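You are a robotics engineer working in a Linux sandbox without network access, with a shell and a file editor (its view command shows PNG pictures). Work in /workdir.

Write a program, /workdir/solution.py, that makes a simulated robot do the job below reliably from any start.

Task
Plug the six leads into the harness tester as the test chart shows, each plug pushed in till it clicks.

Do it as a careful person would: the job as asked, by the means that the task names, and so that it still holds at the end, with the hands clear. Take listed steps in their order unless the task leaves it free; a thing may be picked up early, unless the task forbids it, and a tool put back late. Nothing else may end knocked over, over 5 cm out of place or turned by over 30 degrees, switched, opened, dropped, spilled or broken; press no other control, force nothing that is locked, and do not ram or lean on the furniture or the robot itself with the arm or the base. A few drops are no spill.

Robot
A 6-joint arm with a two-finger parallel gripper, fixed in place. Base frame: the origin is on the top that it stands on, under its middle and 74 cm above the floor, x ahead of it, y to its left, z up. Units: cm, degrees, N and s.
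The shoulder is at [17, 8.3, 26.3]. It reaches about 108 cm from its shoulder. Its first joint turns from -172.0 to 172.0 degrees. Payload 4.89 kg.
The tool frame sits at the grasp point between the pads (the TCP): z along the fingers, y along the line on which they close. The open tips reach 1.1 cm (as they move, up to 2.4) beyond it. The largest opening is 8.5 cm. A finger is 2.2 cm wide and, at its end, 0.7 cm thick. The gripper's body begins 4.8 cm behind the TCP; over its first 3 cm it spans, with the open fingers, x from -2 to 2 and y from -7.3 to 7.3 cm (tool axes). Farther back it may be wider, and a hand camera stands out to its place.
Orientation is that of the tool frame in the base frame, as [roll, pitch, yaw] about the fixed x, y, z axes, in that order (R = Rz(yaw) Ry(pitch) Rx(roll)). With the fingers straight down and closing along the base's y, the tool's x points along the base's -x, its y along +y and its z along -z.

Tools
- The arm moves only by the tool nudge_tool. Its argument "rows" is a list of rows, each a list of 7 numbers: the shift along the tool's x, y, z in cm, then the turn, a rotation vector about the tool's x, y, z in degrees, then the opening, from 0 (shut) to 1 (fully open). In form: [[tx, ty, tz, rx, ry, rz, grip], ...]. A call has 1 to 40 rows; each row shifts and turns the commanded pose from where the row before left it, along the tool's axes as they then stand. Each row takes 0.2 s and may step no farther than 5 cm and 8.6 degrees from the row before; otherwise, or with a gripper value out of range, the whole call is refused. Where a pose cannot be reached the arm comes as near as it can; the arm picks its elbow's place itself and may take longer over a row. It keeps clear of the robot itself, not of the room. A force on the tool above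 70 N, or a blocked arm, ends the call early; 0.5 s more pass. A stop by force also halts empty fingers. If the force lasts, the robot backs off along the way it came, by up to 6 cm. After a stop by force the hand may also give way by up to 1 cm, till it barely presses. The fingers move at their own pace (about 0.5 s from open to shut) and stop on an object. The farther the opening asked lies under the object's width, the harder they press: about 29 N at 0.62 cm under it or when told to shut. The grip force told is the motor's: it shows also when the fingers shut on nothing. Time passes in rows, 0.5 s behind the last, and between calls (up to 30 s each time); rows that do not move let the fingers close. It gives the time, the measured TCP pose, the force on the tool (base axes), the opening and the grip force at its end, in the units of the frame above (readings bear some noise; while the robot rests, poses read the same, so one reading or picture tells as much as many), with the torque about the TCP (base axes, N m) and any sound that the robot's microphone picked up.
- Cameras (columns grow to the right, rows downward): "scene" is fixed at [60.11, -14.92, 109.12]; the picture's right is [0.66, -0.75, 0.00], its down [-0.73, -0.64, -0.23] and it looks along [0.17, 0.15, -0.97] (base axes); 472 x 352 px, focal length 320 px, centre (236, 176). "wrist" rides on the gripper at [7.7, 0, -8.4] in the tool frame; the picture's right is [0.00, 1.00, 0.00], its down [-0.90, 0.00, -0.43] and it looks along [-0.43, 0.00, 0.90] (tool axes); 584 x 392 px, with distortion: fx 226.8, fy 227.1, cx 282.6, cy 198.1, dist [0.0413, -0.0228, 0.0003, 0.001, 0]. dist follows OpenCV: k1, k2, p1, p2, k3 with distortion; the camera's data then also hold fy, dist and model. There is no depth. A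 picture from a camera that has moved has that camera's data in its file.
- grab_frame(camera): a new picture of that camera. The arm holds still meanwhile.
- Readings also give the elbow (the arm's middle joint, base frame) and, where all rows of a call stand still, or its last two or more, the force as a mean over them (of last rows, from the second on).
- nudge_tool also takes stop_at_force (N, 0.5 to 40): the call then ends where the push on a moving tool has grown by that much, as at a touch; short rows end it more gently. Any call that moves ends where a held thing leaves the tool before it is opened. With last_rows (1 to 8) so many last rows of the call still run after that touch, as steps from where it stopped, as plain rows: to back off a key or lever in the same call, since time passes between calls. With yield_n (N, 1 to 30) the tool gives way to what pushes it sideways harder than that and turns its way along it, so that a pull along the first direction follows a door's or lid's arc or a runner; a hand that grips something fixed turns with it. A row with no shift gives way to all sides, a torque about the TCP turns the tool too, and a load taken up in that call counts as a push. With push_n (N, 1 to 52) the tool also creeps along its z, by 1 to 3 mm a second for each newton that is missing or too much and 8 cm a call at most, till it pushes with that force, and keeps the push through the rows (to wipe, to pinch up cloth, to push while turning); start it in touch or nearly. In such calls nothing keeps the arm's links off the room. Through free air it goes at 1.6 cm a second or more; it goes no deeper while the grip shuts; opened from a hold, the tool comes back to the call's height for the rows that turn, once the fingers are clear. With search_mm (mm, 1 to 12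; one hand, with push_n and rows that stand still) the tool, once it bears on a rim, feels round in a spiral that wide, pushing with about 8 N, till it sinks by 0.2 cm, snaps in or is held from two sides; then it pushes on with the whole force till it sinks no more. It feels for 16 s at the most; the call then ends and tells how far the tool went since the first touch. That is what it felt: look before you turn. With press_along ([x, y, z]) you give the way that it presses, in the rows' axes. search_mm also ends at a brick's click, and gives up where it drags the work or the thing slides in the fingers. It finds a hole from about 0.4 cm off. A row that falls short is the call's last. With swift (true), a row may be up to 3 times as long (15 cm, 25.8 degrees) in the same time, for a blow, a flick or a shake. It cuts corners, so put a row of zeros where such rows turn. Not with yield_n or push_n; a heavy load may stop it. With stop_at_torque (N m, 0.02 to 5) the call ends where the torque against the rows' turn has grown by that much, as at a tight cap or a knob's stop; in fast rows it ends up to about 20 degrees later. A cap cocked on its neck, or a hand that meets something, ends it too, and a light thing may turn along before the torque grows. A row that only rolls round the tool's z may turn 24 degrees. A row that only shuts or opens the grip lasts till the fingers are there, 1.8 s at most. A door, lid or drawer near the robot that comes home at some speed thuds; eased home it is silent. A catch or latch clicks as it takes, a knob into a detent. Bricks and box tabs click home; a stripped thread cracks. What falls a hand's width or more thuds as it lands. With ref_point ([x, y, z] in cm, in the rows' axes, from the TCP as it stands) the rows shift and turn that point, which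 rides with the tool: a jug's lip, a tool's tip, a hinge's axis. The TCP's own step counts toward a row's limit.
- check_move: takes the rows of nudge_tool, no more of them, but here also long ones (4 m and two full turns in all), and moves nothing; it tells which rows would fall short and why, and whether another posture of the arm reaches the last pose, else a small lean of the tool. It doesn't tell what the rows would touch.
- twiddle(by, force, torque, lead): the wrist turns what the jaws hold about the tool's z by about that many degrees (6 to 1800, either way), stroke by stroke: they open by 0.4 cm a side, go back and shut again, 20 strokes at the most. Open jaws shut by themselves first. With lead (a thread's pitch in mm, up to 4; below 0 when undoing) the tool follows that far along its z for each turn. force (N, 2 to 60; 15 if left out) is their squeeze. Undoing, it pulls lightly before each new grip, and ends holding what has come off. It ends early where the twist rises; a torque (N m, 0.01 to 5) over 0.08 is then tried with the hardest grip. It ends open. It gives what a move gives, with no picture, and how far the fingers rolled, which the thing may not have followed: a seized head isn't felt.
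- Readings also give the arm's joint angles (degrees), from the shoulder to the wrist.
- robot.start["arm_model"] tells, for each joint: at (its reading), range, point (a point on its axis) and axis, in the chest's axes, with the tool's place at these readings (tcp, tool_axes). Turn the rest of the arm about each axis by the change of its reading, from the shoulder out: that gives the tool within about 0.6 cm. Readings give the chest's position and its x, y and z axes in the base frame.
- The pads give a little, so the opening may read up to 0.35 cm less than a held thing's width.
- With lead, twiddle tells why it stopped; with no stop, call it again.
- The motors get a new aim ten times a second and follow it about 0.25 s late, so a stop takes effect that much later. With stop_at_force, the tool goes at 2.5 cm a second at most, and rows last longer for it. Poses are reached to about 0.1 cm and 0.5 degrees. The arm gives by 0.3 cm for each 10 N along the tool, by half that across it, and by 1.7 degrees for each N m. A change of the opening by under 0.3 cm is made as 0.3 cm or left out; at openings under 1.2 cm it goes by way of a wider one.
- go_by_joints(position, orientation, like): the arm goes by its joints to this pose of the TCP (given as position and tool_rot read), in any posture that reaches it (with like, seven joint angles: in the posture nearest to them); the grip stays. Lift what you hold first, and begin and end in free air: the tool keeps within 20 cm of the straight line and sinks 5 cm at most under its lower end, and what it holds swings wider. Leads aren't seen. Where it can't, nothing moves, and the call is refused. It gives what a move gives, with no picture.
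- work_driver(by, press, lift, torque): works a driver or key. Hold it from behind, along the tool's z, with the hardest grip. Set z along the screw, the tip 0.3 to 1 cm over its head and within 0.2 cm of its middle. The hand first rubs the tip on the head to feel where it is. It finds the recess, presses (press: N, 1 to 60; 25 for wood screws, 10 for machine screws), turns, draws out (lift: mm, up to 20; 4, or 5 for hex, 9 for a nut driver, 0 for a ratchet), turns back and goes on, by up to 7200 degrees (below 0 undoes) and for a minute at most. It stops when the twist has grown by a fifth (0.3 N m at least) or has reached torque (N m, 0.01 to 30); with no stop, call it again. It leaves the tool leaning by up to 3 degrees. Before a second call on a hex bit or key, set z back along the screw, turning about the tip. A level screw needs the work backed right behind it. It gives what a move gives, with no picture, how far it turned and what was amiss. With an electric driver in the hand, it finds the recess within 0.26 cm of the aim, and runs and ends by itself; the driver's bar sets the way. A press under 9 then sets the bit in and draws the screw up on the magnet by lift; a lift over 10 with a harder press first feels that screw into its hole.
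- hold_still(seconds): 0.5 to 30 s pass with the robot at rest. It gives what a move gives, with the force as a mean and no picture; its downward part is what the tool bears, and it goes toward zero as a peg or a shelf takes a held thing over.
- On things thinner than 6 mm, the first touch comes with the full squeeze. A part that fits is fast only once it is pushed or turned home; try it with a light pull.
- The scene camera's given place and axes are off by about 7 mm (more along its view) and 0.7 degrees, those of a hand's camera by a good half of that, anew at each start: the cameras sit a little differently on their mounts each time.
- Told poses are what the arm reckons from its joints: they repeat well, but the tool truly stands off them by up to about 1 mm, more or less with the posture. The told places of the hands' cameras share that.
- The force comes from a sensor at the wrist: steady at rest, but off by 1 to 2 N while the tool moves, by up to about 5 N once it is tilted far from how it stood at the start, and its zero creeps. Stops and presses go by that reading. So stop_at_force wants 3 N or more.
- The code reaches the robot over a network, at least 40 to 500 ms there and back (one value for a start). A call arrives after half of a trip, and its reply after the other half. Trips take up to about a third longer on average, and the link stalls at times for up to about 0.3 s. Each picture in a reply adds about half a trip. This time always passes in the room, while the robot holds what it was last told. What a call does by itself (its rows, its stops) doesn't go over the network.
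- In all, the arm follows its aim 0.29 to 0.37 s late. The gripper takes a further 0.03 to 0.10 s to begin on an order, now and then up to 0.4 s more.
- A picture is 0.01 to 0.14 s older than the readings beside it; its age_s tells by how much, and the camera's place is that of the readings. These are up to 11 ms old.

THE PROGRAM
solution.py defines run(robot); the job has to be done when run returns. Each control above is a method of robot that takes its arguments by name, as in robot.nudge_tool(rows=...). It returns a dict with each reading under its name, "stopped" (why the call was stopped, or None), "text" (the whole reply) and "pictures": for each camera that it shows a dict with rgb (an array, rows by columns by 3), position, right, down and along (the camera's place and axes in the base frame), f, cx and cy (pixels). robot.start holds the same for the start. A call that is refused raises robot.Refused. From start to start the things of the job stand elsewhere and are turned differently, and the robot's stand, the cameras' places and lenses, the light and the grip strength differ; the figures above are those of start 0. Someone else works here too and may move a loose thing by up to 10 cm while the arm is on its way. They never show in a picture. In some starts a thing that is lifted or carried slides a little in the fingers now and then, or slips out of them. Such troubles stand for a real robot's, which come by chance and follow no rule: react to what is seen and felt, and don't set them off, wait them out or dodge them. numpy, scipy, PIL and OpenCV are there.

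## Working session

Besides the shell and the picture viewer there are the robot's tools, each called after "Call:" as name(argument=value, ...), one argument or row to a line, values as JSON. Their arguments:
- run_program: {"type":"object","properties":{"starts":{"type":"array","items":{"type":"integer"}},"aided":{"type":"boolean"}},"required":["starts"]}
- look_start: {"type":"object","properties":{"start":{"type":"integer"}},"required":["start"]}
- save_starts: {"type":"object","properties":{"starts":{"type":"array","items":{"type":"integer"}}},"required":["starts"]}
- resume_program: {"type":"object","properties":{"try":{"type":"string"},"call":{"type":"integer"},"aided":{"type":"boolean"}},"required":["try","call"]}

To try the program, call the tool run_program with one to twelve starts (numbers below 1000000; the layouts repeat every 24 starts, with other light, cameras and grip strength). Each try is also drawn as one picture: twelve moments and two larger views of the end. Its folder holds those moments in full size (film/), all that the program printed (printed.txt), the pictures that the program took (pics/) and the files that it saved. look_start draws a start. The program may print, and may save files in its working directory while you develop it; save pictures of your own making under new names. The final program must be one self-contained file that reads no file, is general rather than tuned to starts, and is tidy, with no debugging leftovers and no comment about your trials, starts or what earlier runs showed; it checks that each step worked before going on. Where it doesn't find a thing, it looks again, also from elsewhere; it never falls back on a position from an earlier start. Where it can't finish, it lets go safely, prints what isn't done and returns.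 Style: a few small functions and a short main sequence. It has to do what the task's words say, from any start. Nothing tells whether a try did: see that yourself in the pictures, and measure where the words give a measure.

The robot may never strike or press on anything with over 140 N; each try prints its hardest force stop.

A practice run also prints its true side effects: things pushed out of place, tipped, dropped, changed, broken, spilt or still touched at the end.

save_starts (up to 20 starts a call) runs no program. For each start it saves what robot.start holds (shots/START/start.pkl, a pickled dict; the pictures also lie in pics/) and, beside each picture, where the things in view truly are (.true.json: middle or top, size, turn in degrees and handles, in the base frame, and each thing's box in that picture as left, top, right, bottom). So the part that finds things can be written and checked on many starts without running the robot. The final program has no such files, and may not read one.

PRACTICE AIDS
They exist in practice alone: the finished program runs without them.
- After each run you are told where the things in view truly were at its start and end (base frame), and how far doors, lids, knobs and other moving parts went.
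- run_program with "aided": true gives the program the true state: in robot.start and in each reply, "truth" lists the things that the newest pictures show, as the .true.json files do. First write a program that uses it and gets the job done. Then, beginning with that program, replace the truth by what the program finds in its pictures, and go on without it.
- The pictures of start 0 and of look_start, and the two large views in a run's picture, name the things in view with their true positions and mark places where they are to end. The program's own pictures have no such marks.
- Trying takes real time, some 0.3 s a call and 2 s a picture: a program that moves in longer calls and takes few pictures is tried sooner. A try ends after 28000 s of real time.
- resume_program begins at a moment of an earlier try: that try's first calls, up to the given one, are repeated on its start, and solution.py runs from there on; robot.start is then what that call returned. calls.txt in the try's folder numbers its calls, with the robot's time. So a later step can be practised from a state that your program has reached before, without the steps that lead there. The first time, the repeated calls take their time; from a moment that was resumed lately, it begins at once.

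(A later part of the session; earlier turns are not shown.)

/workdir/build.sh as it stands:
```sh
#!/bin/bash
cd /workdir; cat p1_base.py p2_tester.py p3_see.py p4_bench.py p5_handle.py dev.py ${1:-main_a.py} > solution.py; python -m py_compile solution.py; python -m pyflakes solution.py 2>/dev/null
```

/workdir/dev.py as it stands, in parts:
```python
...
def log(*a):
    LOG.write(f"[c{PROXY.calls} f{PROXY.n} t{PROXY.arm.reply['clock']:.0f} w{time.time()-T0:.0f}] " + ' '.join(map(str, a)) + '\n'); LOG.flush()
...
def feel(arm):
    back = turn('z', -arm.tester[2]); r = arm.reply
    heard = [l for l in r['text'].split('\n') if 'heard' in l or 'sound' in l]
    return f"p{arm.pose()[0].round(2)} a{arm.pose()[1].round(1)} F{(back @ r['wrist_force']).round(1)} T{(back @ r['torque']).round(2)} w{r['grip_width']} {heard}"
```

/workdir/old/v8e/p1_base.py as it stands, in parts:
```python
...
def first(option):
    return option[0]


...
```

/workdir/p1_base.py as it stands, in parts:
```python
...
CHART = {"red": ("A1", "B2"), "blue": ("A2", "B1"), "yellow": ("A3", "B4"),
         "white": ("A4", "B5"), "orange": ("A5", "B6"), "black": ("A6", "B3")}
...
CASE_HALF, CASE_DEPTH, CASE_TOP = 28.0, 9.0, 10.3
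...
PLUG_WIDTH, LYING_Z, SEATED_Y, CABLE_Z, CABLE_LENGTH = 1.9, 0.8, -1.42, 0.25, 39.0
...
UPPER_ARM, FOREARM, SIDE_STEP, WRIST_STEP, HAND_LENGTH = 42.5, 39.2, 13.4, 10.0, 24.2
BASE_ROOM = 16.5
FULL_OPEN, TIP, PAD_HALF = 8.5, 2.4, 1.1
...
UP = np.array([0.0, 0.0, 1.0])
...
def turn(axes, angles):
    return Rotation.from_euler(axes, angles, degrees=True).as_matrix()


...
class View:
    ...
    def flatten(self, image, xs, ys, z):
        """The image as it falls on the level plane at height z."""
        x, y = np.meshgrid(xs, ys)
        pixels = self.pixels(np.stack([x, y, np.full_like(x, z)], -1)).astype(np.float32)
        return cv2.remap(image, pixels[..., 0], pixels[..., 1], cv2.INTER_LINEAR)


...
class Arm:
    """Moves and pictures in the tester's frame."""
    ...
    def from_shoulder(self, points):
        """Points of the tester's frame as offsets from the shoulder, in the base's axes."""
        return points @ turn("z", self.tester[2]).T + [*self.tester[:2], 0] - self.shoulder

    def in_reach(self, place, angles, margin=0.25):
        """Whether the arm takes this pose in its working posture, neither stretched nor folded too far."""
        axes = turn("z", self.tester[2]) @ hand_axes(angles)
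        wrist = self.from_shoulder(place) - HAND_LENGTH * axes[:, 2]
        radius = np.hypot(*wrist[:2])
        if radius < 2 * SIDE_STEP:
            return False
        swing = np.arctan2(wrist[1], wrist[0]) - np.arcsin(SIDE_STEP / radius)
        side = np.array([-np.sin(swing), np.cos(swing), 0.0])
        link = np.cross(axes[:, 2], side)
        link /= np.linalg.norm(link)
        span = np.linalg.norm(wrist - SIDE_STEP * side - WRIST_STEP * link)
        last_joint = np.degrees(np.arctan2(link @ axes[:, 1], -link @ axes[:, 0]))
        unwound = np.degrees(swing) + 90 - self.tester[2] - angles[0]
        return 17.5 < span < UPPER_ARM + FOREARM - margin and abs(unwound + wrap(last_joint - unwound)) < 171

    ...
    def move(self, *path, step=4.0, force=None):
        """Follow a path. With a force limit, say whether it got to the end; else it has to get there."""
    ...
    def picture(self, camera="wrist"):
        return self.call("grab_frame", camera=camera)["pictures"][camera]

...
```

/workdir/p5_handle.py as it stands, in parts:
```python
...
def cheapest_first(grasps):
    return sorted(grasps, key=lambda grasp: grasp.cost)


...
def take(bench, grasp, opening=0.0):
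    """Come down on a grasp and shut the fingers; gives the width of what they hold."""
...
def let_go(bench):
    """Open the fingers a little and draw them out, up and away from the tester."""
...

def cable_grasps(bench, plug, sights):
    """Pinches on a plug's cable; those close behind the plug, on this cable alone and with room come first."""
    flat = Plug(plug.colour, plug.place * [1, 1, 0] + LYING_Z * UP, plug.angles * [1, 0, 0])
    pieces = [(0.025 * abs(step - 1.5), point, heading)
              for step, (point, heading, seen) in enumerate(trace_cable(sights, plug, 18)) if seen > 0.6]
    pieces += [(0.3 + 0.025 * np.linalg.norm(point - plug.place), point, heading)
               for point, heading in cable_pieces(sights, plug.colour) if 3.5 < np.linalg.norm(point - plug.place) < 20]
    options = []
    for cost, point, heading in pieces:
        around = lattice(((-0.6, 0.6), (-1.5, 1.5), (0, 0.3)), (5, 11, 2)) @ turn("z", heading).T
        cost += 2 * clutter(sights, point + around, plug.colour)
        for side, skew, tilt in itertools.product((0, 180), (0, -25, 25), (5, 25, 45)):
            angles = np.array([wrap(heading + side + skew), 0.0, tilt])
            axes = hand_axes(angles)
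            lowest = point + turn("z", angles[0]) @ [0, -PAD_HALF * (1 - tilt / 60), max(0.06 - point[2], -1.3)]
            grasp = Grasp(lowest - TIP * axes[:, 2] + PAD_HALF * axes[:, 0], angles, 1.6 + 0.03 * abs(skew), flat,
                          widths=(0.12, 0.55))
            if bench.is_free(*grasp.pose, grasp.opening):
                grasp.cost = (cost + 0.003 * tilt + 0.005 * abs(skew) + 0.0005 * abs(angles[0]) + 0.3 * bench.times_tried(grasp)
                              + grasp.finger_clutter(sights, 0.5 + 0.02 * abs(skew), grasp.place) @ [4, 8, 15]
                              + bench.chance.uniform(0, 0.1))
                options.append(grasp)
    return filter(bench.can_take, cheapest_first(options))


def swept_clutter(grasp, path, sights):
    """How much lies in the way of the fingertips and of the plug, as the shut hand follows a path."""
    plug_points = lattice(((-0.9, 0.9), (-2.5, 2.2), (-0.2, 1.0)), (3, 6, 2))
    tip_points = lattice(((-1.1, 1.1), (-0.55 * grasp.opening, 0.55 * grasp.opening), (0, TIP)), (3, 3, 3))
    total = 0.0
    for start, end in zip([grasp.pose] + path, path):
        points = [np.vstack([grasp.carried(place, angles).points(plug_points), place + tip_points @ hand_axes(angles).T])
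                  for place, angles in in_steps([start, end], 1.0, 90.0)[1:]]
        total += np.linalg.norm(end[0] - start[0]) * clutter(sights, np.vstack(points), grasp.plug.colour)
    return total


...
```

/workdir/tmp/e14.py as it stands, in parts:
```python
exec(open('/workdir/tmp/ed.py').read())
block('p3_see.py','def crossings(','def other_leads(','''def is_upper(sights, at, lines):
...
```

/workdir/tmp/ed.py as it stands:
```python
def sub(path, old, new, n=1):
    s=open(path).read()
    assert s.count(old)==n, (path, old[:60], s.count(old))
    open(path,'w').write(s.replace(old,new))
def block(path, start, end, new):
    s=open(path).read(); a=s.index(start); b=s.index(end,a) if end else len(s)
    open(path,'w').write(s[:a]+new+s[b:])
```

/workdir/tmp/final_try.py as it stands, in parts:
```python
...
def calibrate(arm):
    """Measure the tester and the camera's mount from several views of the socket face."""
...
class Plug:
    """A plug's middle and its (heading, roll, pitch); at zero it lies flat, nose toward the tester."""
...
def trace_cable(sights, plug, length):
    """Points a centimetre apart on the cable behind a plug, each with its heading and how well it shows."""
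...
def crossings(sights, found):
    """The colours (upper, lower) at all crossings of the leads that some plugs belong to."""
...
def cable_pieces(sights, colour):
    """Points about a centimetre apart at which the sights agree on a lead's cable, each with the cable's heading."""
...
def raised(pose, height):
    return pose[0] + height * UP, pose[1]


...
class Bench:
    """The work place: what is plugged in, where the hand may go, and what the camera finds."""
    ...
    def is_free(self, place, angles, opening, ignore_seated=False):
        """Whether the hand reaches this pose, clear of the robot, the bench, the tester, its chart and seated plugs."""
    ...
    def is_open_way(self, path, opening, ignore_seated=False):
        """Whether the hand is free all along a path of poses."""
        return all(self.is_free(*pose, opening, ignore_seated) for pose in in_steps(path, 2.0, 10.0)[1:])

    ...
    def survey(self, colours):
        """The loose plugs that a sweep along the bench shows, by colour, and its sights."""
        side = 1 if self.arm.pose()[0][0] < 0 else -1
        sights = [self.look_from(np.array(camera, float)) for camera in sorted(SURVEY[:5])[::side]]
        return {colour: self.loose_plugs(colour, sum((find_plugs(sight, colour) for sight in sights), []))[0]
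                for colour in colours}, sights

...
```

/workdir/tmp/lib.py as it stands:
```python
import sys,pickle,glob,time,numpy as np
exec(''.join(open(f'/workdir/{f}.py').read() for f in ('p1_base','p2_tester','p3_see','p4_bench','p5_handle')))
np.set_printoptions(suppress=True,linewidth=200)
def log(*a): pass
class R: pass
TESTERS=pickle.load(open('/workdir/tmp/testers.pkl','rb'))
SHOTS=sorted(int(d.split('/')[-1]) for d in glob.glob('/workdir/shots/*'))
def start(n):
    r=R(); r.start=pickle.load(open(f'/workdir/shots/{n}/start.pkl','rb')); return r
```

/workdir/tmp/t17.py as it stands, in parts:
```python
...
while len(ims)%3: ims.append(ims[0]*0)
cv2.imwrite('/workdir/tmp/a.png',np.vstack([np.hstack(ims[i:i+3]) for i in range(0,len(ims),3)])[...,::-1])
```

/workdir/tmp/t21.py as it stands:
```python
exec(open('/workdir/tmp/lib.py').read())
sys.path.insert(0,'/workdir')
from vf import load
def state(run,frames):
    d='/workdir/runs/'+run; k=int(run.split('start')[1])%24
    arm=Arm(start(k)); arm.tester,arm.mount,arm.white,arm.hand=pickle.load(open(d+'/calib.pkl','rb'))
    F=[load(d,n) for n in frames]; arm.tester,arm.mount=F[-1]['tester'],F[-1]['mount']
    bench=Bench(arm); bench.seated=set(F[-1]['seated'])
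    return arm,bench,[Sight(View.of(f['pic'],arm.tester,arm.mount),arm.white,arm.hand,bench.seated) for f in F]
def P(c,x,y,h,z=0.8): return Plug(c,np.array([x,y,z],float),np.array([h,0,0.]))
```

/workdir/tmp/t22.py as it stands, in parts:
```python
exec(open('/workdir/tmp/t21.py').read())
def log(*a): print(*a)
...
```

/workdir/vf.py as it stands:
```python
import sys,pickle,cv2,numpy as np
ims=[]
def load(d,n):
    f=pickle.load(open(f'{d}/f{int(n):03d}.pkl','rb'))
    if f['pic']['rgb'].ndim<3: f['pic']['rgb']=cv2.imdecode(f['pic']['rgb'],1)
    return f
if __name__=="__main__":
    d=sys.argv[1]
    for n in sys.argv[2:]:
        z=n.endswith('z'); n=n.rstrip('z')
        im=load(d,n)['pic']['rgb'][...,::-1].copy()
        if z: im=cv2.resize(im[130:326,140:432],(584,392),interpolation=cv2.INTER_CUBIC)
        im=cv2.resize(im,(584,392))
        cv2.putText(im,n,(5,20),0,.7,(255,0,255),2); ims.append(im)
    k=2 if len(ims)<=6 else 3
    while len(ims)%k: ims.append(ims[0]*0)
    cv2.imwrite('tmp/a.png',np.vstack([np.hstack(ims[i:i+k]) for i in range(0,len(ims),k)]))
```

```bash
cd /workdir && python - <<'EOF'
exec(open('/workdir/tmp/ed.py').read())
sub('p5_handle.py','''def cable_grasps(bench, plug, sights):
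    """Pinches on a plug's cable; those close behind the plug, on this cable alone and with room come first."""
    flat = Plug(plug.colour, plug.place * [1, 1, 0] + LYING_Z * UP, plug.angles * [1, 0, 0])
    pieces = [(0.025 * abs(step - 1.5), point, heading)
              for step, (point, heading, seen) in enumerate(trace_cable(sights, plug, 18)) if seen > 0.6]
    pieces += [(0.3 + 0.025 * np.linalg.norm(point - plug.place), point, heading)
               for point, heading in cable_pieces(sights, plug.colour) if 3.5 < np.linalg.norm(point - plug.place) < 20]
    options = []
''','''def pinches(bench, plug, pieces, sights):
    """Pinches on some pieces (cost, place, heading) of a plug's cable; those on this cable alone and with room come first."""
    flat = Plug(plug.colour, plug.place * [1, 1, 0] + LYING_Z * UP, plug.angles * [1, 0, 0])
    options = []
''')
sub('p5_handle.py','''def swept_clutter(''','''def cable_grasps(bench, plug, sights):
    """Pinches on a plug's cable, best close behind the plug."""
    pieces = [(0.025 * abs(step - 1.5), point, heading)
              for step, (point, heading, seen) in enumerate(trace_cable(sights, plug, 18)) if seen > 0.6]
    pieces += [(0.3 + 0.025 * np.linalg.norm(point - plug.place), point, heading)
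               for point, heading in cable_pieces(sights, plug.colour) if 3.5 < np.linalg.norm(point - plug.place) < 20]
    return pinches(bench, plug, pieces, sights)


def swept_clutter(''')
sub('p1_base.py','''        span = np.linalg.norm(wrist - SIDE_STEP * side - WRIST_STEP * link)
''','''        forearm_end = wrist - SIDE_STEP * side - WRIST_STEP * link
        housing = (forearm_end - 3 * side + self.shoulder - [*self.tester[:2], 0]) @ turn("z", self.tester[2])
        if np.linalg.norm(housing - housing.clip([-CASE_HALF, 0, 0], [CASE_HALF, 25, CASE_TOP])) < FOREARM_ROOM:
            return False
        span = np.linalg.norm(forearm_end)
''')
sub('p1_base.py','BASE_ROOM = 16.5','BASE_ROOM, FOREARM_ROOM = 16.5, 10.0')
sub('p1_base.py','"""Whether the arm takes this pose in its working posture, neither stretched nor folded too far."""','"""Whether the arm takes this pose in its working posture: not stretched or folded too far, and clear of the tester."""')
EOF
cat > main_x.py <<'EOF'
def run(robot):
    arm = Arm(robot); calibrate(arm); bench = Bench(arm)
    found, sights = bench.survey(CHART)
    over = crossings(sights, found)
    pair = [c for c in CHART if any({(c, o), (o, c)} <= over for o in CHART)]
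    log(over, pair)
    options = []
    for colour in pair:
        for plug in found[colour]:
            pieces = [(0.04 * abs(step - 17), point, heading) for step, (point, heading, seen) in enumerate(trace_cable(sights, plug, 21)) if seen > 0.6 and step > 10]
            options += list(itertools.islice(pinches(bench, plug, pieces, sights), 1))
    grasp = cheapest_first(options)[0]
    log(grasp.plug.colour, grasp.place.round(1), grasp.angles.round(), grasp.cost)
    log(take(bench, grasp))
    towards = arm.from_shoulder(grasp.place) @ turn("z", arm.tester[2]) * [-1, -1, 0]; towards /= np.linalg.norm(towards)
    for d in range(0, 30, 2):
        top = np.array([*grasp.place[:2], 34.0]) + d * towards + [0, 4, 0], grasp.angles
        if bench.is_open_way([raised(grasp.pose, 1), top], 1.0): break
    log("top", top, d)
    for a in (0.35, 0.7, 1.0):
        log(arm.move((grasp.place + a * (top[0] - grasp.place), grasp.angles), step=0.6, force=6), feel(arm))
        arm.picture("scene"); arm.picture()
    rod = (np.mean([p.place for p in found[grasp.plug.colour]], axis=0) - grasp.place) * [1, 1, 0]; rod /= np.linalg.norm(rod)
    end = np.array([top[0][0], -31, grasp.place[2] + 0.3])
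    arc = [(end + [0, 0, 0] + 21 * (1 - np.cos(t)) * rod + 23 * np.sin(t) * UP, grasp.angles) for t in np.radians([90, 70, 50, 30, 15, 0])]
    arc = [raised(arc[0], 8)] + arc
    log([bench.is_free(*p, 1.0) for p in arc])
    for p in arc:
        if bench.is_free(*p, 1.0): log(arm.move(p, step=0.6, force=6), feel(arm))
    let_go(bench)
    found, sights = bench.survey(CHART)
    log(crossings(sights, found), {c: [(p.place.round(1), p.angles.round(), round(p.match,2)) for p in found[c]] for c in pair})
EOF
./build.sh main_x.py 2>/dev/null
```

```text
(no output)
```

Call:
run_program(
  starts=[0,2,7,8,10,11,15],
  aided=true,
)

```text
start 0: the program crashed; ended at 50 s after 31 calls; force stops 0; side effects: none; picture: runs/052_start0/film.png
truly, at the start (base frame, cm): red lead middle [87.7, 4.2, 0.3]; red plug middle [79.6, 13.5, 0.8], turned 27.0 degrees; red plug middle [84.5, 16.2, 0.8], turned 28.0 degrees; blue lead middle [45.6, -8.7, 0.3]; blue plug middle [44.7, 3.7, 0.8], turned -9.0 degrees; blue plug middle [50.3, 2.8, 0.8], turned -9.0 degrees; yellow lead middle [100.0, -0.8, 0.3]; yellow plug middle [102.4, 11.4, 0.8], turned -24.0 degrees; yellow plug middle [107.5, 9.1, 0.8], turned -24.0 degrees; white lead middle [62.9, -6.7, 0.3]; white plug middle [57.2, 4.3, 0.8], turned 14.0 degrees; white plug middle [62.7, 5.7, 0.8], turned 14.0 degrees; orange lead middle [68.0, 1.7, 0.3]; orange plug middle [67.0, 14.6, 0.8], turned -28.0 degrees; orange plug middle [72.0, 11.9, 0.8], turned -28.0 degrees; black lead middle [90.7, -3.2, 0.4]
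truly, at the end (base frame, cm): red lead middle [87.7, 4.2, 0.3]; red plug middle [79.6, 13.5, 0.8], turned 27.0 degrees; red plug middle [84.5, 16.2, 0.8], turned 28.0 degrees; yellow lead middle [100.0, -0.8, 0.3]; yellow plug middle [102.4, 11.4, 0.8], turned -24.0 degrees; yellow plug middle [107.5, 9.1, 0.8], turned -24.0 degrees; white lead middle [62.9, -6.7, 0.3]; white plug middle [57.2, 4.3, 0.8], turned 14.0 degrees; white plug middle [62.7, 5.7, 0.8], turned 14.0 degrees; orange lead middle [68.0, 1.7, 0.3]; orange plug middle [67.0, 14.6, 0.8], turned -28.0 degrees; orange plug middle [72.0, 11.9, 0.8], turned -28.0 degrees; black lead middle [90.7, -3.2, 0.4]; black plug middle [90.4, 10.1, 0.8], turned -9.0 degrees; black plug middle [98.3, 6.5, 0.8], turned -19.0 degrees
Traceback (most recent call last):
  File "solution.py", line 1719, in run
    grasp = cheapest_first(options)[0]
            ~~~~~~~~~~~~~~~~~~~~~~~^^^
IndexError: list index out of range

start 2: the program ran to its end; ended at 128 s after 63 calls; force stops 0; side effects: none; picture: runs/052_start2/film.png
truly, at the start (base frame, cm): red lead middle [83.2, 3.5, 0.3]; red plug middle [80.1, 15.5, 0.8], turned 1.0 degrees; red plug middle [85.7, 15.7, 0.8], turned 1.0 degrees; blue lead middle [35.6, 2.6, 0.3]; blue plug middle [39.5, 14.4, 0.8], turned -31.0 degrees; blue plug middle [44.3, 11.5, 0.8], turned -31.0 degrees; yellow lead middle [97.0, -11.2, 0.3]; yellow plug middle [94.9, 1.0, 0.8], turned -3.0 degrees; yellow plug middle [100.5, 0.7, 0.8], turned -3.0 degrees; white lead middle [65.4, -7.1, 0.5]; white plug middle [57.6, 2.6, 0.8], turned 27.0 degrees; white plug middle [62.8, 5.1, 0.8], turned 25.0 degrees; orange lead middle [65.2, -3.7,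 0.4]; orange plug middle [70.4, 7.5, 0.8], turned -37.0 degrees; orange plug middle [74.9, 4.1, 0.8], turned -37.0 degrees; black lead middle [97.7, 2.7, 0.4]
truly, at the end (base frame, cm): red lead middle [83.2, 3.5, 0.3]; red plug middle [80.1, 15.5, 0.8], turned 1.0 degrees; red plug middle [85.7, 15.7, 0.8], turned 1.0 degrees; blue lead middle [35.6, 2.6, 0.3]; blue plug middle [44.3, 11.5, 0.8], turned -31.0 degrees; yellow lead middle [97.0, -11.2, 0.3]; yellow plug middle [94.9, 1.0, 0.8], turned -3.0 degrees; yellow plug middle [100.5, 0.7, 0.8], turned -3.0 degrees; white lead middle [66.6, -6.3, 0.6]; white plug middle [62.0, 3.9, 0.8], turned 19.0 degrees; orange lead middle [69.2, -6.3, 0.3]; orange plug middle [75.9, 3.5, 0.8], turned -16.0 degrees; black lead middle [97.7, 2.7, 0.4]; black plug middle [98.5, 12.9, 0.8], turned 9.0 degrees; black plug middle [104.1, 13.8, 0.8], turned 9.0 degrees

start 7: the program ran to its end; ended at 120 s after 60 calls; force stops 0; side effects: none; picture: runs/052_start7/film.png
truly, at the start (base frame, cm): red lead middle [82.0, 0.5, 0.3]; red plug middle [82.6, 12.6, 0.8], turned -15.0 degrees; red plug middle [88.0, 11.7, 0.8], turned -17.0 degrees; blue lead middle [40.7, 0.7, 0.3]; blue plug middle [38.1, 12.8, 0.8], turned -1.0 degrees; blue plug middle [43.7, 12.7, 0.8], turned -1.0 degrees; yellow lead middle [99.2, -3.8, 0.5]; yellow plug middle [104.4, 7.4, 0.8], turned -38.0 degrees; yellow plug middle [108.8, 4.2, 0.8], turned -40.0 degrees; white lead middle [60.7, -7.1, 0.3]; white plug middle [57.9, 4.9, 0.8], turned 0.0 degrees; white plug middle [63.5, 4.9, 0.8], turned 0.0 degrees; orange lead middle [71.4, -5.4, 0.3]; orange plug middle [68.9, 6.8, 0.8], turned 2.0 degrees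; orange plug middle [72.8, 6.5, 0.8], turned 7.0 degrees; black lead middle [103.5, -2.5, 0.4]
truly, at the end (base frame, cm): red lead middle [82.0, 0.5, 0.3]; red plug middle [82.6, 12.6, 0.8], turned -15.0 degrees; red plug middle [88.0, 11.7, 0.8], turned -17.0 degrees; blue lead middle [40.7, 0.7, 0.3]; blue plug middle [38.1, 12.8, 0.8], turned -1.0 degrees; blue plug middle [43.7, 12.7, 0.8], turned -1.0 degrees; yellow lead middle [95.1, -10.4, 2.1]; yellow plug middle [93.4, 1.8, 1.0], turned 138.0 degrees; white lead middle [60.7, -7.1, 0.3]; white plug middle [57.9, 4.9, 0.8], turned 0.0 degrees; white plug middle [63.5, 4.9, 0.8], turned 0.0 degrees; orange lead middle [71.4, -5.4, 0.3]; orange plug middle [68.9, 6.8, 0.8], turned 2.0 degrees; orange plug middle [72.8, 6.5, 0.8], turned 7.0 degrees; black lead middle [92.7, -7.4, 0.3]; black plug middle [89.8, 4.1, 0.8], turned -2.0 degrees

start 8: the program ran to its end; ended at 103 s after 63 calls; force stops 0; side effects: none; picture: runs/052_start8/film.png
truly, at the start (base frame, cm): red lead middle [51.8, -3.5, 0.4]; red plug middle [46.1, -14.5, 0.8], turned 139.0 degrees; red plug middle [41.9, -10.9, 0.8], turned 139.0 degrees; blue lead middle [73.7, -41.4, 0.3]; blue plug middle [70.6, -53.4, 0.8], turned 152.0 degrees; blue plug middle [65.6, -50.8, 0.8], turned 152.0 degrees; yellow lead middle [41.2, 20.7, 0.3]; yellow plug middle [36.9, 9.1, 0.8], turned 146.0 degrees; yellow plug middle [32.2, 12.2, 0.8], turned 146.0 degrees; white lead middle [74.4, -12.7, 0.4]; white plug middle [71.9, -24.8, 0.8], turned 155.0 degrees; white plug middle [66.8, -22.5, 0.9], turned 157.0 degrees; orange lead middle [62.7, -18.9, 0.3]; orange plug middle [52.6, -26.2, 0.8], turned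 113.0 degrees; orange plug middle [50.4, -21.1, 0.8], turned 113.0 degrees; black lead middle [51.4, 1.1, 0.4]
truly, at the end (base frame, cm): red lead middle [56.9, 3.2, 0.4]; red plug middle [48.7, -6.6, 0.8], turned 135.0 degrees; red plug middle [47.5, -3.5, 0.8], turned 131.0 degrees; blue lead middle [73.7, -41.4, 0.3]; blue plug middle [70.6, -53.4, 0.8], turned 152.0 degrees; blue plug middle [65.6, -50.8, 0.8], turned 152.0 degrees; yellow lead middle [41.2, 20.7, 0.3]; yellow plug middle [36.9, 9.1, 0.8], turned 146.0 degrees; yellow plug middle [32.2, 12.2, 0.8], turned 146.0 degrees; white lead middle [74.4, -12.7, 0.4]; white plug middle [71.9, -24.8, 0.8], turned 155.0 degrees; white plug middle [66.8, -22.5, 0.9], turned 157.0 degrees; orange lead middle [62.7, -18.9, 0.3]; orange plug middle [52.6, -26.2, 0.8], turned 113.0 degrees; orange plug middle [50.4, -21.1, 0.8], turned 113.0 degrees; black lead middle [48.4, 2.3, 0.5]

start 10: the program ran to its end; ended at 115 s after 63 calls; force stops 0; side effects: none; picture: runs/052_start10/film.png
truly, at the start (base frame, cm): red lead middle [74.7, 4.6, 0.4]; red plug middle [77.8, 16.6, 0.8], turned -26.0 degrees; red plug middle [82.7, 14.1, 0.8], turned -28.0 degrees; blue lead middle [44.6, 2.7, 0.3]; blue plug middle [42.6, 15.0, 0.8], turned -4.0 degrees; blue plug middle [48.2, 14.6, 0.8], turned -4.0 degrees; yellow lead middle [102.3, -2.5, 0.3]; yellow plug middle [104.0, 9.8, 0.8], turned -21.0 degrees; yellow plug middle [109.2, 7.8, 0.8], turned -21.0 degrees; white lead middle [58.7, -4.3, 0.3]; white plug middle [53.3, 6.8, 0.8], turned 13.0 degrees; white plug middle [58.7, 8.1, 0.8], turned 13.0 degrees; orange lead middle [76.6, -4.4, 0.4]; orange plug middle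 [70.1, 6.5, 0.8], turned 21.0 degrees; orange plug middle [72.8, 6.5, 1.2], turned 36.0 degrees; black lead middle [92.1, -2.8, 0.3]
truly, at the end (base frame, cm): red lead middle [74.0, -7.1, 0.4]; red plug middle [77.6, 4.9, 0.8], turned -22.0 degrees; red plug middle [79.5, 3.3, 0.8], turned -16.0 degrees; blue lead middle [44.6, 2.7, 0.3]; blue plug middle [42.6, 15.0, 0.8], turned -4.0 degrees; blue plug middle [48.2, 14.6, 0.8], turned -4.0 degrees; yellow lead middle [102.3, -2.5, 0.3]; yellow plug middle [104.0, 9.8, 0.8], turned -21.0 degrees; yellow plug middle [109.2, 7.8, 0.8], turned -21.0 degrees; white lead middle [58.7, -4.3, 0.3]; white plug middle [53.3, 6.8, 0.8], turned 13.0 degrees; white plug middle [58.7, 8.1, 0.8], turned 13.0 degrees; orange lead middle [64.3, -2.0, 0.6]; orange plug middle [73.3, 6.5, 0.9], turned -56.0 degrees; orange plug middle [70.9, 6.9, 0.8], turned -21.0 degrees; black lead middle [92.1, -2.8, 0.3]

start 11: the program ran to its end; ended at 106 s after 60 calls; force stops 0; side effects: none; picture: runs/052_start11/film.png
truly, at the start (base frame, cm): red lead middle [82.1, 2.3, 0.3]; red plug middle [81.0, 14.6, 0.8], turned -8.0 degrees; red plug middle [86.5, 13.9, 0.8], turned -8.0 degrees; blue lead middle [40.4, 0.8, 0.3]; blue plug middle [39.3, 13.2, 0.8], turned -8.0 degrees; blue plug middle [44.8, 12.4, 0.8], turned -8.0 degrees; yellow lead middle [99.4, -7.0, 0.5]; yellow plug middle [103.2, 4.4, 0.8], turned -38.0 degrees; yellow plug middle [109.0, 1.6, 0.8], turned -33.0 degrees; white lead middle [56.0, -1.6, 0.3]; white plug middle [52.6, 10.3, 0.8], turned 3.0 degrees; white plug middle [58.2, 10.6, 0.8], turned 3.0 degrees; orange lead middle [69.2, 0.4, 0.3]; orange plug middle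 [65.6, 12.3, 0.8], turned 4.0 degrees; orange plug middle [71.2, 12.6, 0.8], turned 4.0 degrees; black lead middle [98.4, -7.6, 0.5]
truly, at the end (base frame, cm): red lead middle [82.1, 2.3, 0.3]; red plug middle [81.0, 14.6, 0.8], turned -8.0 degrees; red plug middle [86.5, 13.9, 0.8], turned -8.0 degrees; blue lead middle [40.4, 0.8, 0.3]; blue plug middle [39.3, 13.2, 0.8], turned -8.0 degrees; blue plug middle [44.8, 12.4, 0.8], turned -8.0 degrees; yellow lead middle [87.8, -8.4, 1.9]; yellow plug middle [91.2, 3.2, 1.0], turned -75.0 degrees; yellow plug middle [92.0, 1.2, 1.0], turned 71.0 degrees; white lead middle [56.0, -1.6, 0.3]; white plug middle [52.6, 10.3, 0.8], turned 3.0 degrees; white plug middle [58.2, 10.6, 0.8], turned 3.0 degrees; orange lead middle [69.2, 0.4, 0.3]; orange plug middle [65.6, 12.3, 0.8], turned 4.0 degrees; orange plug middle [71.2, 12.6, 0.8], turned 4.0 degrees; black lead middle [95.1, -5.7, 2.0]

start 15: the program ran to its end; ended at 132 s after 62 calls; force stops 0; side effects: none; picture: runs/052_start15/film.png
truly, at the start (base frame, cm): red lead middle [85.0, 1.0, 0.3]; red plug middle [80.5, 12.6, 0.8], turned 8.0 degrees; red plug middle [86.0, 13.4, 0.8], turned 8.0 degrees; blue lead middle [36.8, -1.7, 0.3]; blue plug middle [40.1, 10.2, 0.8], turned -29.0 degrees; blue plug middle [45.0, 7.5, 0.8], turned -29.0 degrees; yellow lead middle [105.4, 1.5, 0.4]; yellow plug middle [104.9, 13.9, 0.9], turned -8.0 degrees; yellow plug middle [110.3, 12.9, 0.8], turned -11.0 degrees; white lead middle [52.7, 0.7, 0.3]; white plug middle [52.8, 13.1, 0.8], turned -13.0 degrees; white plug middle [58.2, 11.8, 0.8], turned -13.0 degrees; orange lead middle [67.0, 1.7, 0.3]; orange plug middle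 [65.5, 14.0, 0.8], turned -6.0 degrees; orange plug middle [71.1, 13.4, 0.8], turned -6.0 degrees; black lead middle [100.9, 3.6, 0.5]
truly, at the end (base frame, cm): red lead middle [85.0, 1.0, 0.3]; red plug middle [80.5, 12.6, 0.8], turned 8.0 degrees; red plug middle [86.0, 13.4, 0.8], turned 8.0 degrees; blue lead middle [36.8, -1.7, 0.3]; blue plug middle [40.1, 10.2, 0.8], turned -29.0 degrees; blue plug middle [45.0, 7.5, 0.8], turned -29.0 degrees; yellow lead middle [100.1, -4.2, 0.4]; yellow plug middle [102.4, 3.6, 0.8], turned -65.0 degrees; yellow plug middle [107.7, 8.0, 0.9], turned -20.0 degrees; white lead middle [52.7, 0.7, 0.3]; white plug middle [52.8, 13.1, 0.8], turned -13.0 degrees; white plug middle [58.2, 11.8, 0.8], turned -13.0 degrees; orange lead middle [67.0, 1.7, 0.3]; orange plug middle [65.5, 14.0, 0.8], turned -6.0 degrees; orange plug middle [71.1, 13.4, 0.8], turned -6.0 degrees; black lead middle [104.6, 6.3, 0.4]
```

```bash
cd /workdir && head -3 runs/052_start0/log.txt | cut -c1-200; for s in 2 7 8 10 11 15; do sed -n 2,4p runs/052_start$s/log.txt | cut -c1-120; done; cat > tmp/flat.py <<'EOF'
# flattened montage of surveys: RUN:lastframe ...
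exec(open('/workdir/tmp/t21.py').read())
ims=[]
for a in sys.argv[1:]:
    run,n=a.split(':'); n=int(n)
    arm,bench,sights=state(run,[str(i) for i in range(n-4,n+1)])
    xs,ys=np.arange(-28,42,0.12),np.arange(0,-36,-0.12)
    X,Y=np.meshgrid(xs,ys)
    w=np.array([s.view.flatten(np.float32(~arm.hand),xs,ys,0.3)/np.hypot(np.hypot(X-s.view.place[0],Y-s.view.place[1]),20) for s in sights]).argmax(0)
    rgb=np.choose(w[...,None],[s.view.flatten(s.view.picture['rgb'],xs,ys,0.3) for s in sights]).copy()
    cv2.putText(rgb,a,(5,25),0,.7,(255,0,255),2)
    ims.append(rgb)
while len(ims)%3: ims.append(ims[0]*0)
cv2.imwrite('/workdir/tmp/a.png',np.vstack([np.hstack(ims[i:i+3]) for i in range(0,len(ims),3)])[...,::-1])
EOF
ls runs/052_start2/f*.pkl | tail -1; python tmp/flat.py 052_start2:12 052_start7:12 052_start8:12 052_start2:23 052_start7:23 052_start8:23 052_start10:12 052_start11:12 052_start15:12 052_start10:23 052_start11:23 052_start15:23
```

```text
[c31 f12 t49 w54] {('black', 'red')} []
[c31 f12 t45 w48] white [ -5.2 -31.9   2.5] [13.  0.  5.] 0.1683250483205147
[c35 f12 t62 w52] 0.36
[c35 f12 t62 w52] top (array([ -5.15492698, -27.86583055,  34.        ]), array([12.99507328,  0.        ,  5.        ])
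[c31 f12 t47 w52] yellow [ 16.9 -28.4   2.5] [19.  0.  5.] 0.24369584852061213
[c35 f12 t64 w56] 0.32
[c35 f12 t64 w56] top (array([ 12.9201257 , -24.00611784,  34.        ]), array([19.2632049,  0.       ,  5.       ])) 4
[c31 f12 t34 w44] red [ 13.2 -21.7   2.5] [1. 0. 5.] 0.2604073088121361
[c35 f12 t49 w48] 0.36
[c35 f12 t49 w48] top (array([ 13.16684333, -17.74461331,  34.        ]), array([0.98834366, 0.        , 5.        ])) 0
[c31 f12 t38 w46] red [ -6.5 -19.3   2.5] [-26.   0.   5.] 0.14390115330300354
[c35 f12 t56 w50] 0.36
[c35 f12 t56 w50] top (array([ -6.50053714, -15.25492989,  34.        ]), array([-26.0056724,   0.       ,   5.       ])
[c31 f12 t41 w52] yellow [ 17.4 -31.5   2.5] [7. 0. 5.] 0.4540408942308326
[c35 f12 t57 w56] 0.37
[c35 f12 t57 w56] top (array([ 13.42431584, -26.93195556,  34.        ]), array([7.2827419, 0.       , 5.       ])) 4
[c31 f12 t50 w52] yellow [ 29.6 -26.5   2.7] [-61.   0.  25.] 0.29350585654798794
[c35 f12 t67 w55] 0.3
[c35 f12 t67 w55] top (array([ 25.61103271, -22.19281929,  34.        ]), array([-60.82805201,   0.        ,  25.       
runs/052_start2/f023.pkl
```

View /workdir/tmp/a.png

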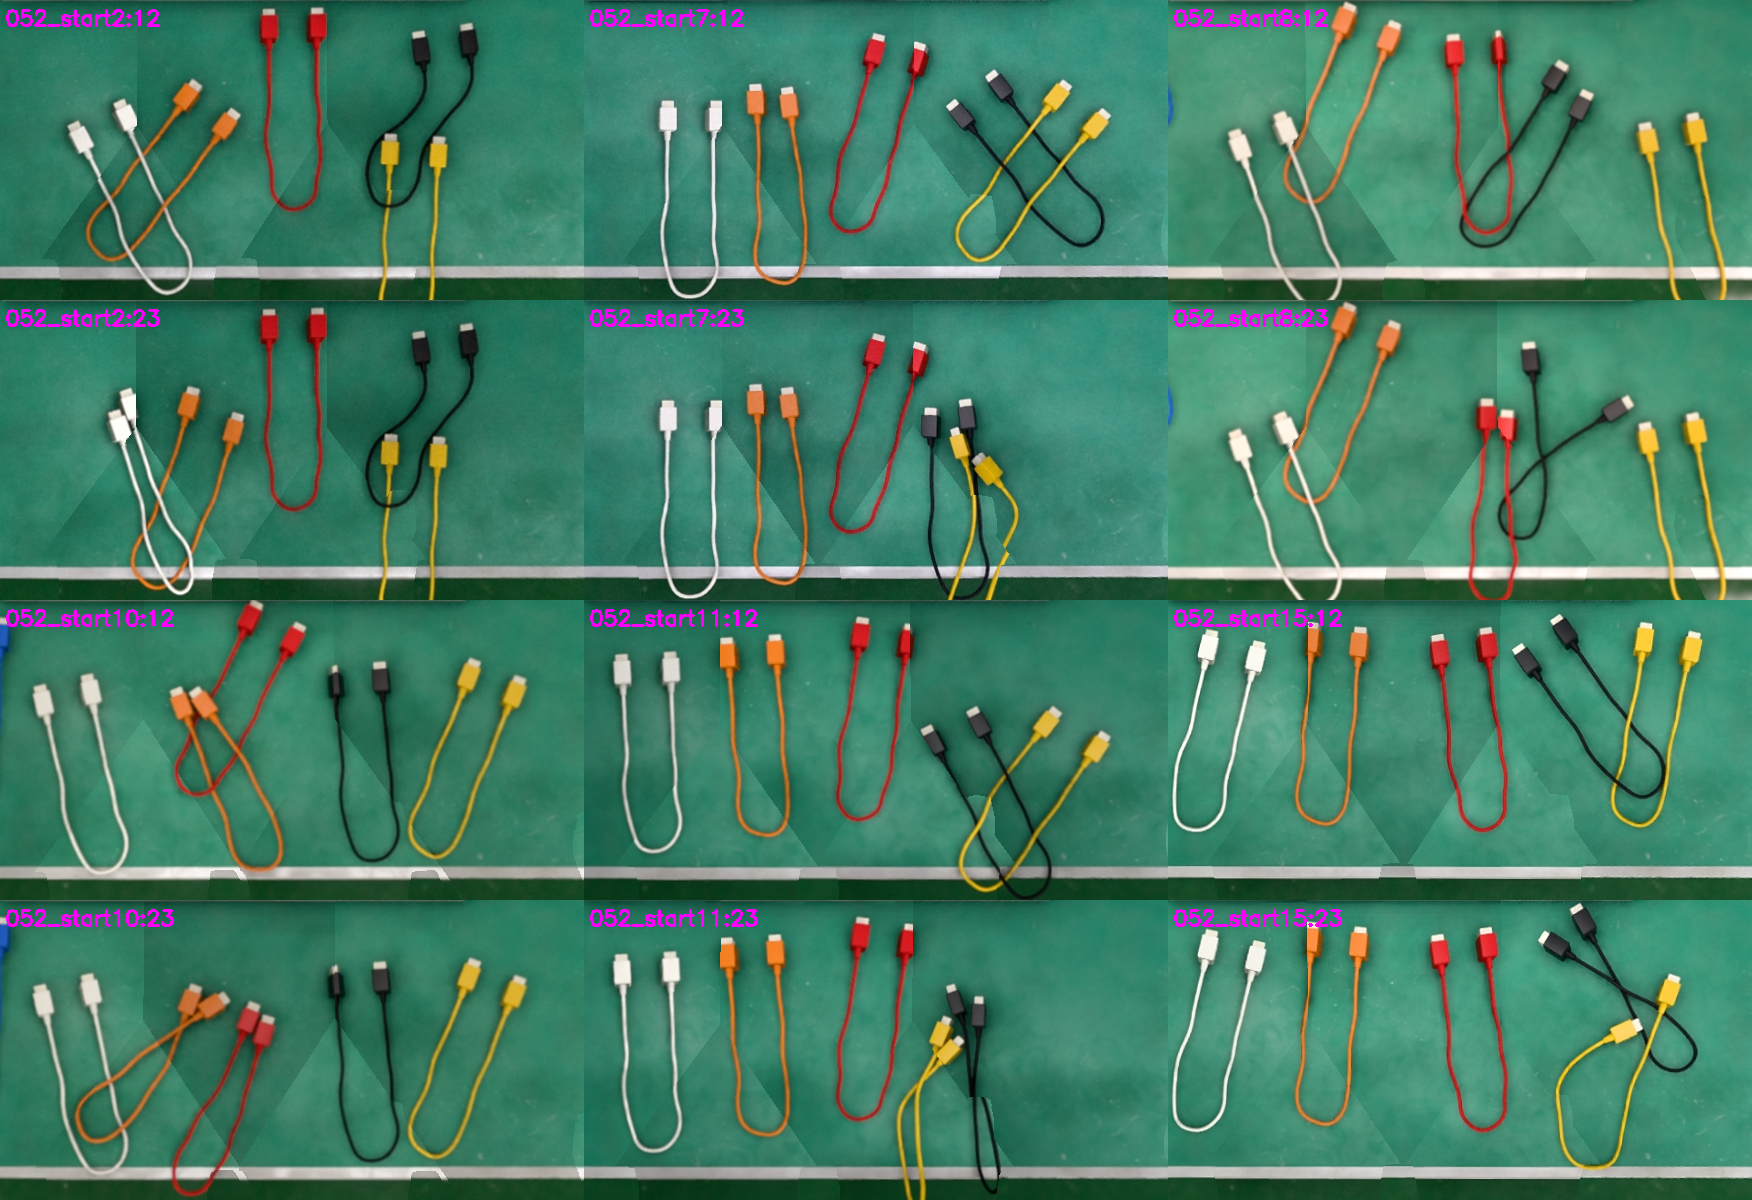

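```bash
cd /workdir && ls && wc -l p*.py main_*.py dev.py && cat build.sh final.sh && cat main_a.py dev.py
```

```text
__pycache__
build.sh
data.py
dev.py
edge.py
final.sh
find0.py
geo0.py
geo1.py
geo2.py
lg.sh
lib0.py
main_a.py
main_x.py
ms.sh
old
p1_base.py
p2_tester.py
p3_see.py
p4_bench.py
p5_handle.py
pics
runs
seat.py
shots
sm.sh
sn.sh
so.sh
solution.py
start0
stats.py
tab.py
tm.py
tmp
tt.py
tv.py
vf.py
vg.py
vm.py
  260 p1_base.py
  121 p2_tester.py
  316 p3_see.py
  177 p4_bench.py
  777 p5_handle.py
   45 main_a.py
   32 main_x.py
   56 dev.py
 1784 total
#!/bin/bash
cd /workdir; cat p1_base.py p2_tester.py p3_see.py p4_bench.py p5_handle.py dev.py ${1:-main_a.py} > solution.py; python -m py_compile solution.py; python -m pyflakes solution.py 2>/dev/null
#!/bin/bash
# tidy build without logging -> ${1:-solution.py}
cd /workdir; python - ${1:-solution.py} <<'PY'
import sys,re
parts=[]
for f in 'p1_base.py p2_tester.py p3_see.py p4_bench.py p5_handle.py main_a.py'.split():
    s=open(f).read()
    s=re.sub(r'except Trouble as trouble:(\n\s*log\()',r'except Trouble:\1',s)
    parts.append(''.join(l for l in s.splitlines(True) if not re.match(r'\s*log\(',l)).strip('\n'))
open(sys.argv[1],'w').write('\n\n\n'.join(parts)+'\n')
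PY
python -m py_compile ${1:-solution.py}; python -m pyflakes ${1:-solution.py}; grep -n 'log(\|truth\|feel(' ${1:-solution.py}; awk 'length>128{print FILENAME": "FNR": "length}' ${1:-solution.py}; wc ${1:-solution.py}
# ---------------------------------------------------------------- the job

def plug_all(bench):
    """Plug in one lead after the other; a lead that will not go in is left for the next round."""
    stuck = set()
    for _ in range(2 * len(CHART)):
        colours = [colour for colour in CHART if bench.open_sockets(colour) and colour not in stuck]
        if not colours:
            break
        colour = next_lead(bench, colours)
        log("LEAD", colour)
        if not all(plug_in(bench, colour) for _ in range(2) if bench.open_sockets(colour)):
            stuck.add(colour)


def withdraw(bench):
    """Let go and bring the hand clear of the work."""
    with contextlib.suppress(Trouble):
        let_go(bench)
    with contextlib.suppress(Trouble):
        bench.go_home()
        bench.arm.shift(10 * UP)


def run(robot):
    arm = Arm(robot)
    try:
        calibrate(arm)
    except Trouble as trouble:
        print(f"Not done: no lead is plugged in, since {trouble}.")
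        return
    bench = Bench(arm)
    for _ in range(ROUNDS):
        try:
            plug_all(bench)
            press_flush(bench)
            if check_sockets(bench, COLOUR_OF):
                break
        except Trouble as trouble:
            print(f"Trouble: {trouble}.")
            withdraw(bench)
    withdraw(bench)
    left = [f"{colour} in {name}" for name, colour in COLOUR_OF.items() if name not in bench.seated]
    log("SEATED", len(bench.seated), left)
    print(f"Not done: {', '.join(left)}." if left else "All twelve plugs have clicked in and sit as the chart shows.")
# ---------------------------------------------------------------- dev only
import pickle, time, traceback
np.set_printoptions(suppress=True, linewidth=200)
CAP = 3200
LOG = open('log.txt', 'w')
class Proxy:
    def __init__(s, robot):
        s._r = robot; s.start = robot.start; s.Refused = robot.Refused; s.n = 0; s.truth = None; s.arm = None; s.calls = 0; s.bench = None
        global PROXY; PROXY = s
    def __getattr__(s, name):
        f = getattr(s._r, name)
        def call(**k):
            r = f(**k); s.calls += 1
            if r.get('clock', 0) > CAP: log('CAPPED', sorted(set(COLOUR_OF) - s.bench.seated)); raise RuntimeError('cap')
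            if name == 'grab_frame':
                s.n += 1; s.truth = r.get('truth'); a = s.arm; pic = dict(r['pictures'][k['camera']])
                pic['rgb'] = cv2.imencode('.png', pic['rgb'])[1]
                pickle.dump(dict(pic=pic, truth=s.truth, tester=a.tester, mount=a.mount, white=a.white, seated={n: COLOUR_OF[n] for n in s.bench.seated} if s.bench else {},
                                 reply={x: a.reply[x] for x in ('position', 'tool_rot', 'grip_width', 'clock', 'joint angles')}, call=s.calls), open(f'f{s.n:03d}.pkl', 'wb'))
            elif r.get('stopped') and 'as much as was asked' not in r['stopped']: log('  stopped:', r['stopped'][:150])
            if 'heard' in r['text'] and 'heard: snap\n' not in r['text'] + '\n': log('  ', [l for l in r['text'].split('\n') if 'heard' in l])
            return r
        return call
_init = Arm.__init__
def _init2(self, robot):
    robot = Proxy(robot); _init(self, robot); robot.arm = self
Arm.__init__ = _init2
_binit = Bench.__init__
def _binit2(self, arm):
    _binit(self, arm); arm.robot.bench = self
    pickle.dump((arm.tester, arm.mount, arm.white, arm.hand), open('calib.pkl', 'wb'))
Bench.__init__ = _binit2
T0 = time.time()
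def log(*a):
    LOG.write(f"[c{PROXY.calls} f{PROXY.n} t{PROXY.arm.reply['clock']:.0f} w{time.time()-T0:.0f}] " + ' '.join(map(str, a)) + '\n'); LOG.flush()
def truth_near(bench, plug):
    t = bench.arm.tester; out = []
    for x in PROXY.truth or []:
        if x['name'] == plug.colour + ' plug':
            p = turn('z', -t[2]) @ (np.array(x['centre']) - [t[0], t[1], 0])
            out.append((np.linalg.norm(p - plug.place), f"TRUE d{(p - plug.place).round(2)} yaw {wrap(x['yaw'] - t[2]):.0f} tilt {x['tilt']} z {x.get('foot_top_z')}"))
    return min(out)[1] if out else ''


def resume(robot, rundir, start, seated=None, opening=FULL_OPEN):
    s = pickle.load(open(f'/workdir/shots/{start % 24}/start.pkl', 'rb'))
    for k in ('arm_model', 'chest position'): robot.start.setdefault(k, s[k])
    arm = Arm(robot)
    arm.tester, arm.mount, arm.white, arm.hand = pickle.load(open(f'/workdir/runs/{rundir}/calib.pkl', 'rb'))
    arm.opening = opening
    bench = Bench(arm); bench.seated = set(seated or ())
    return arm, bench
def feel(arm):
    back = turn('z', -arm.tester[2]); r = arm.reply
    heard = [l for l in r['text'].split('\n') if 'heard' in l or 'sound' in l]
    return f"p{arm.pose()[0].round(2)} a{arm.pose()[1].round(1)} F{(back @ r['wrist_force']).round(1)} T{(back @ r['torque']).round(2)} w{r['grip_width']} {heard}"
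```

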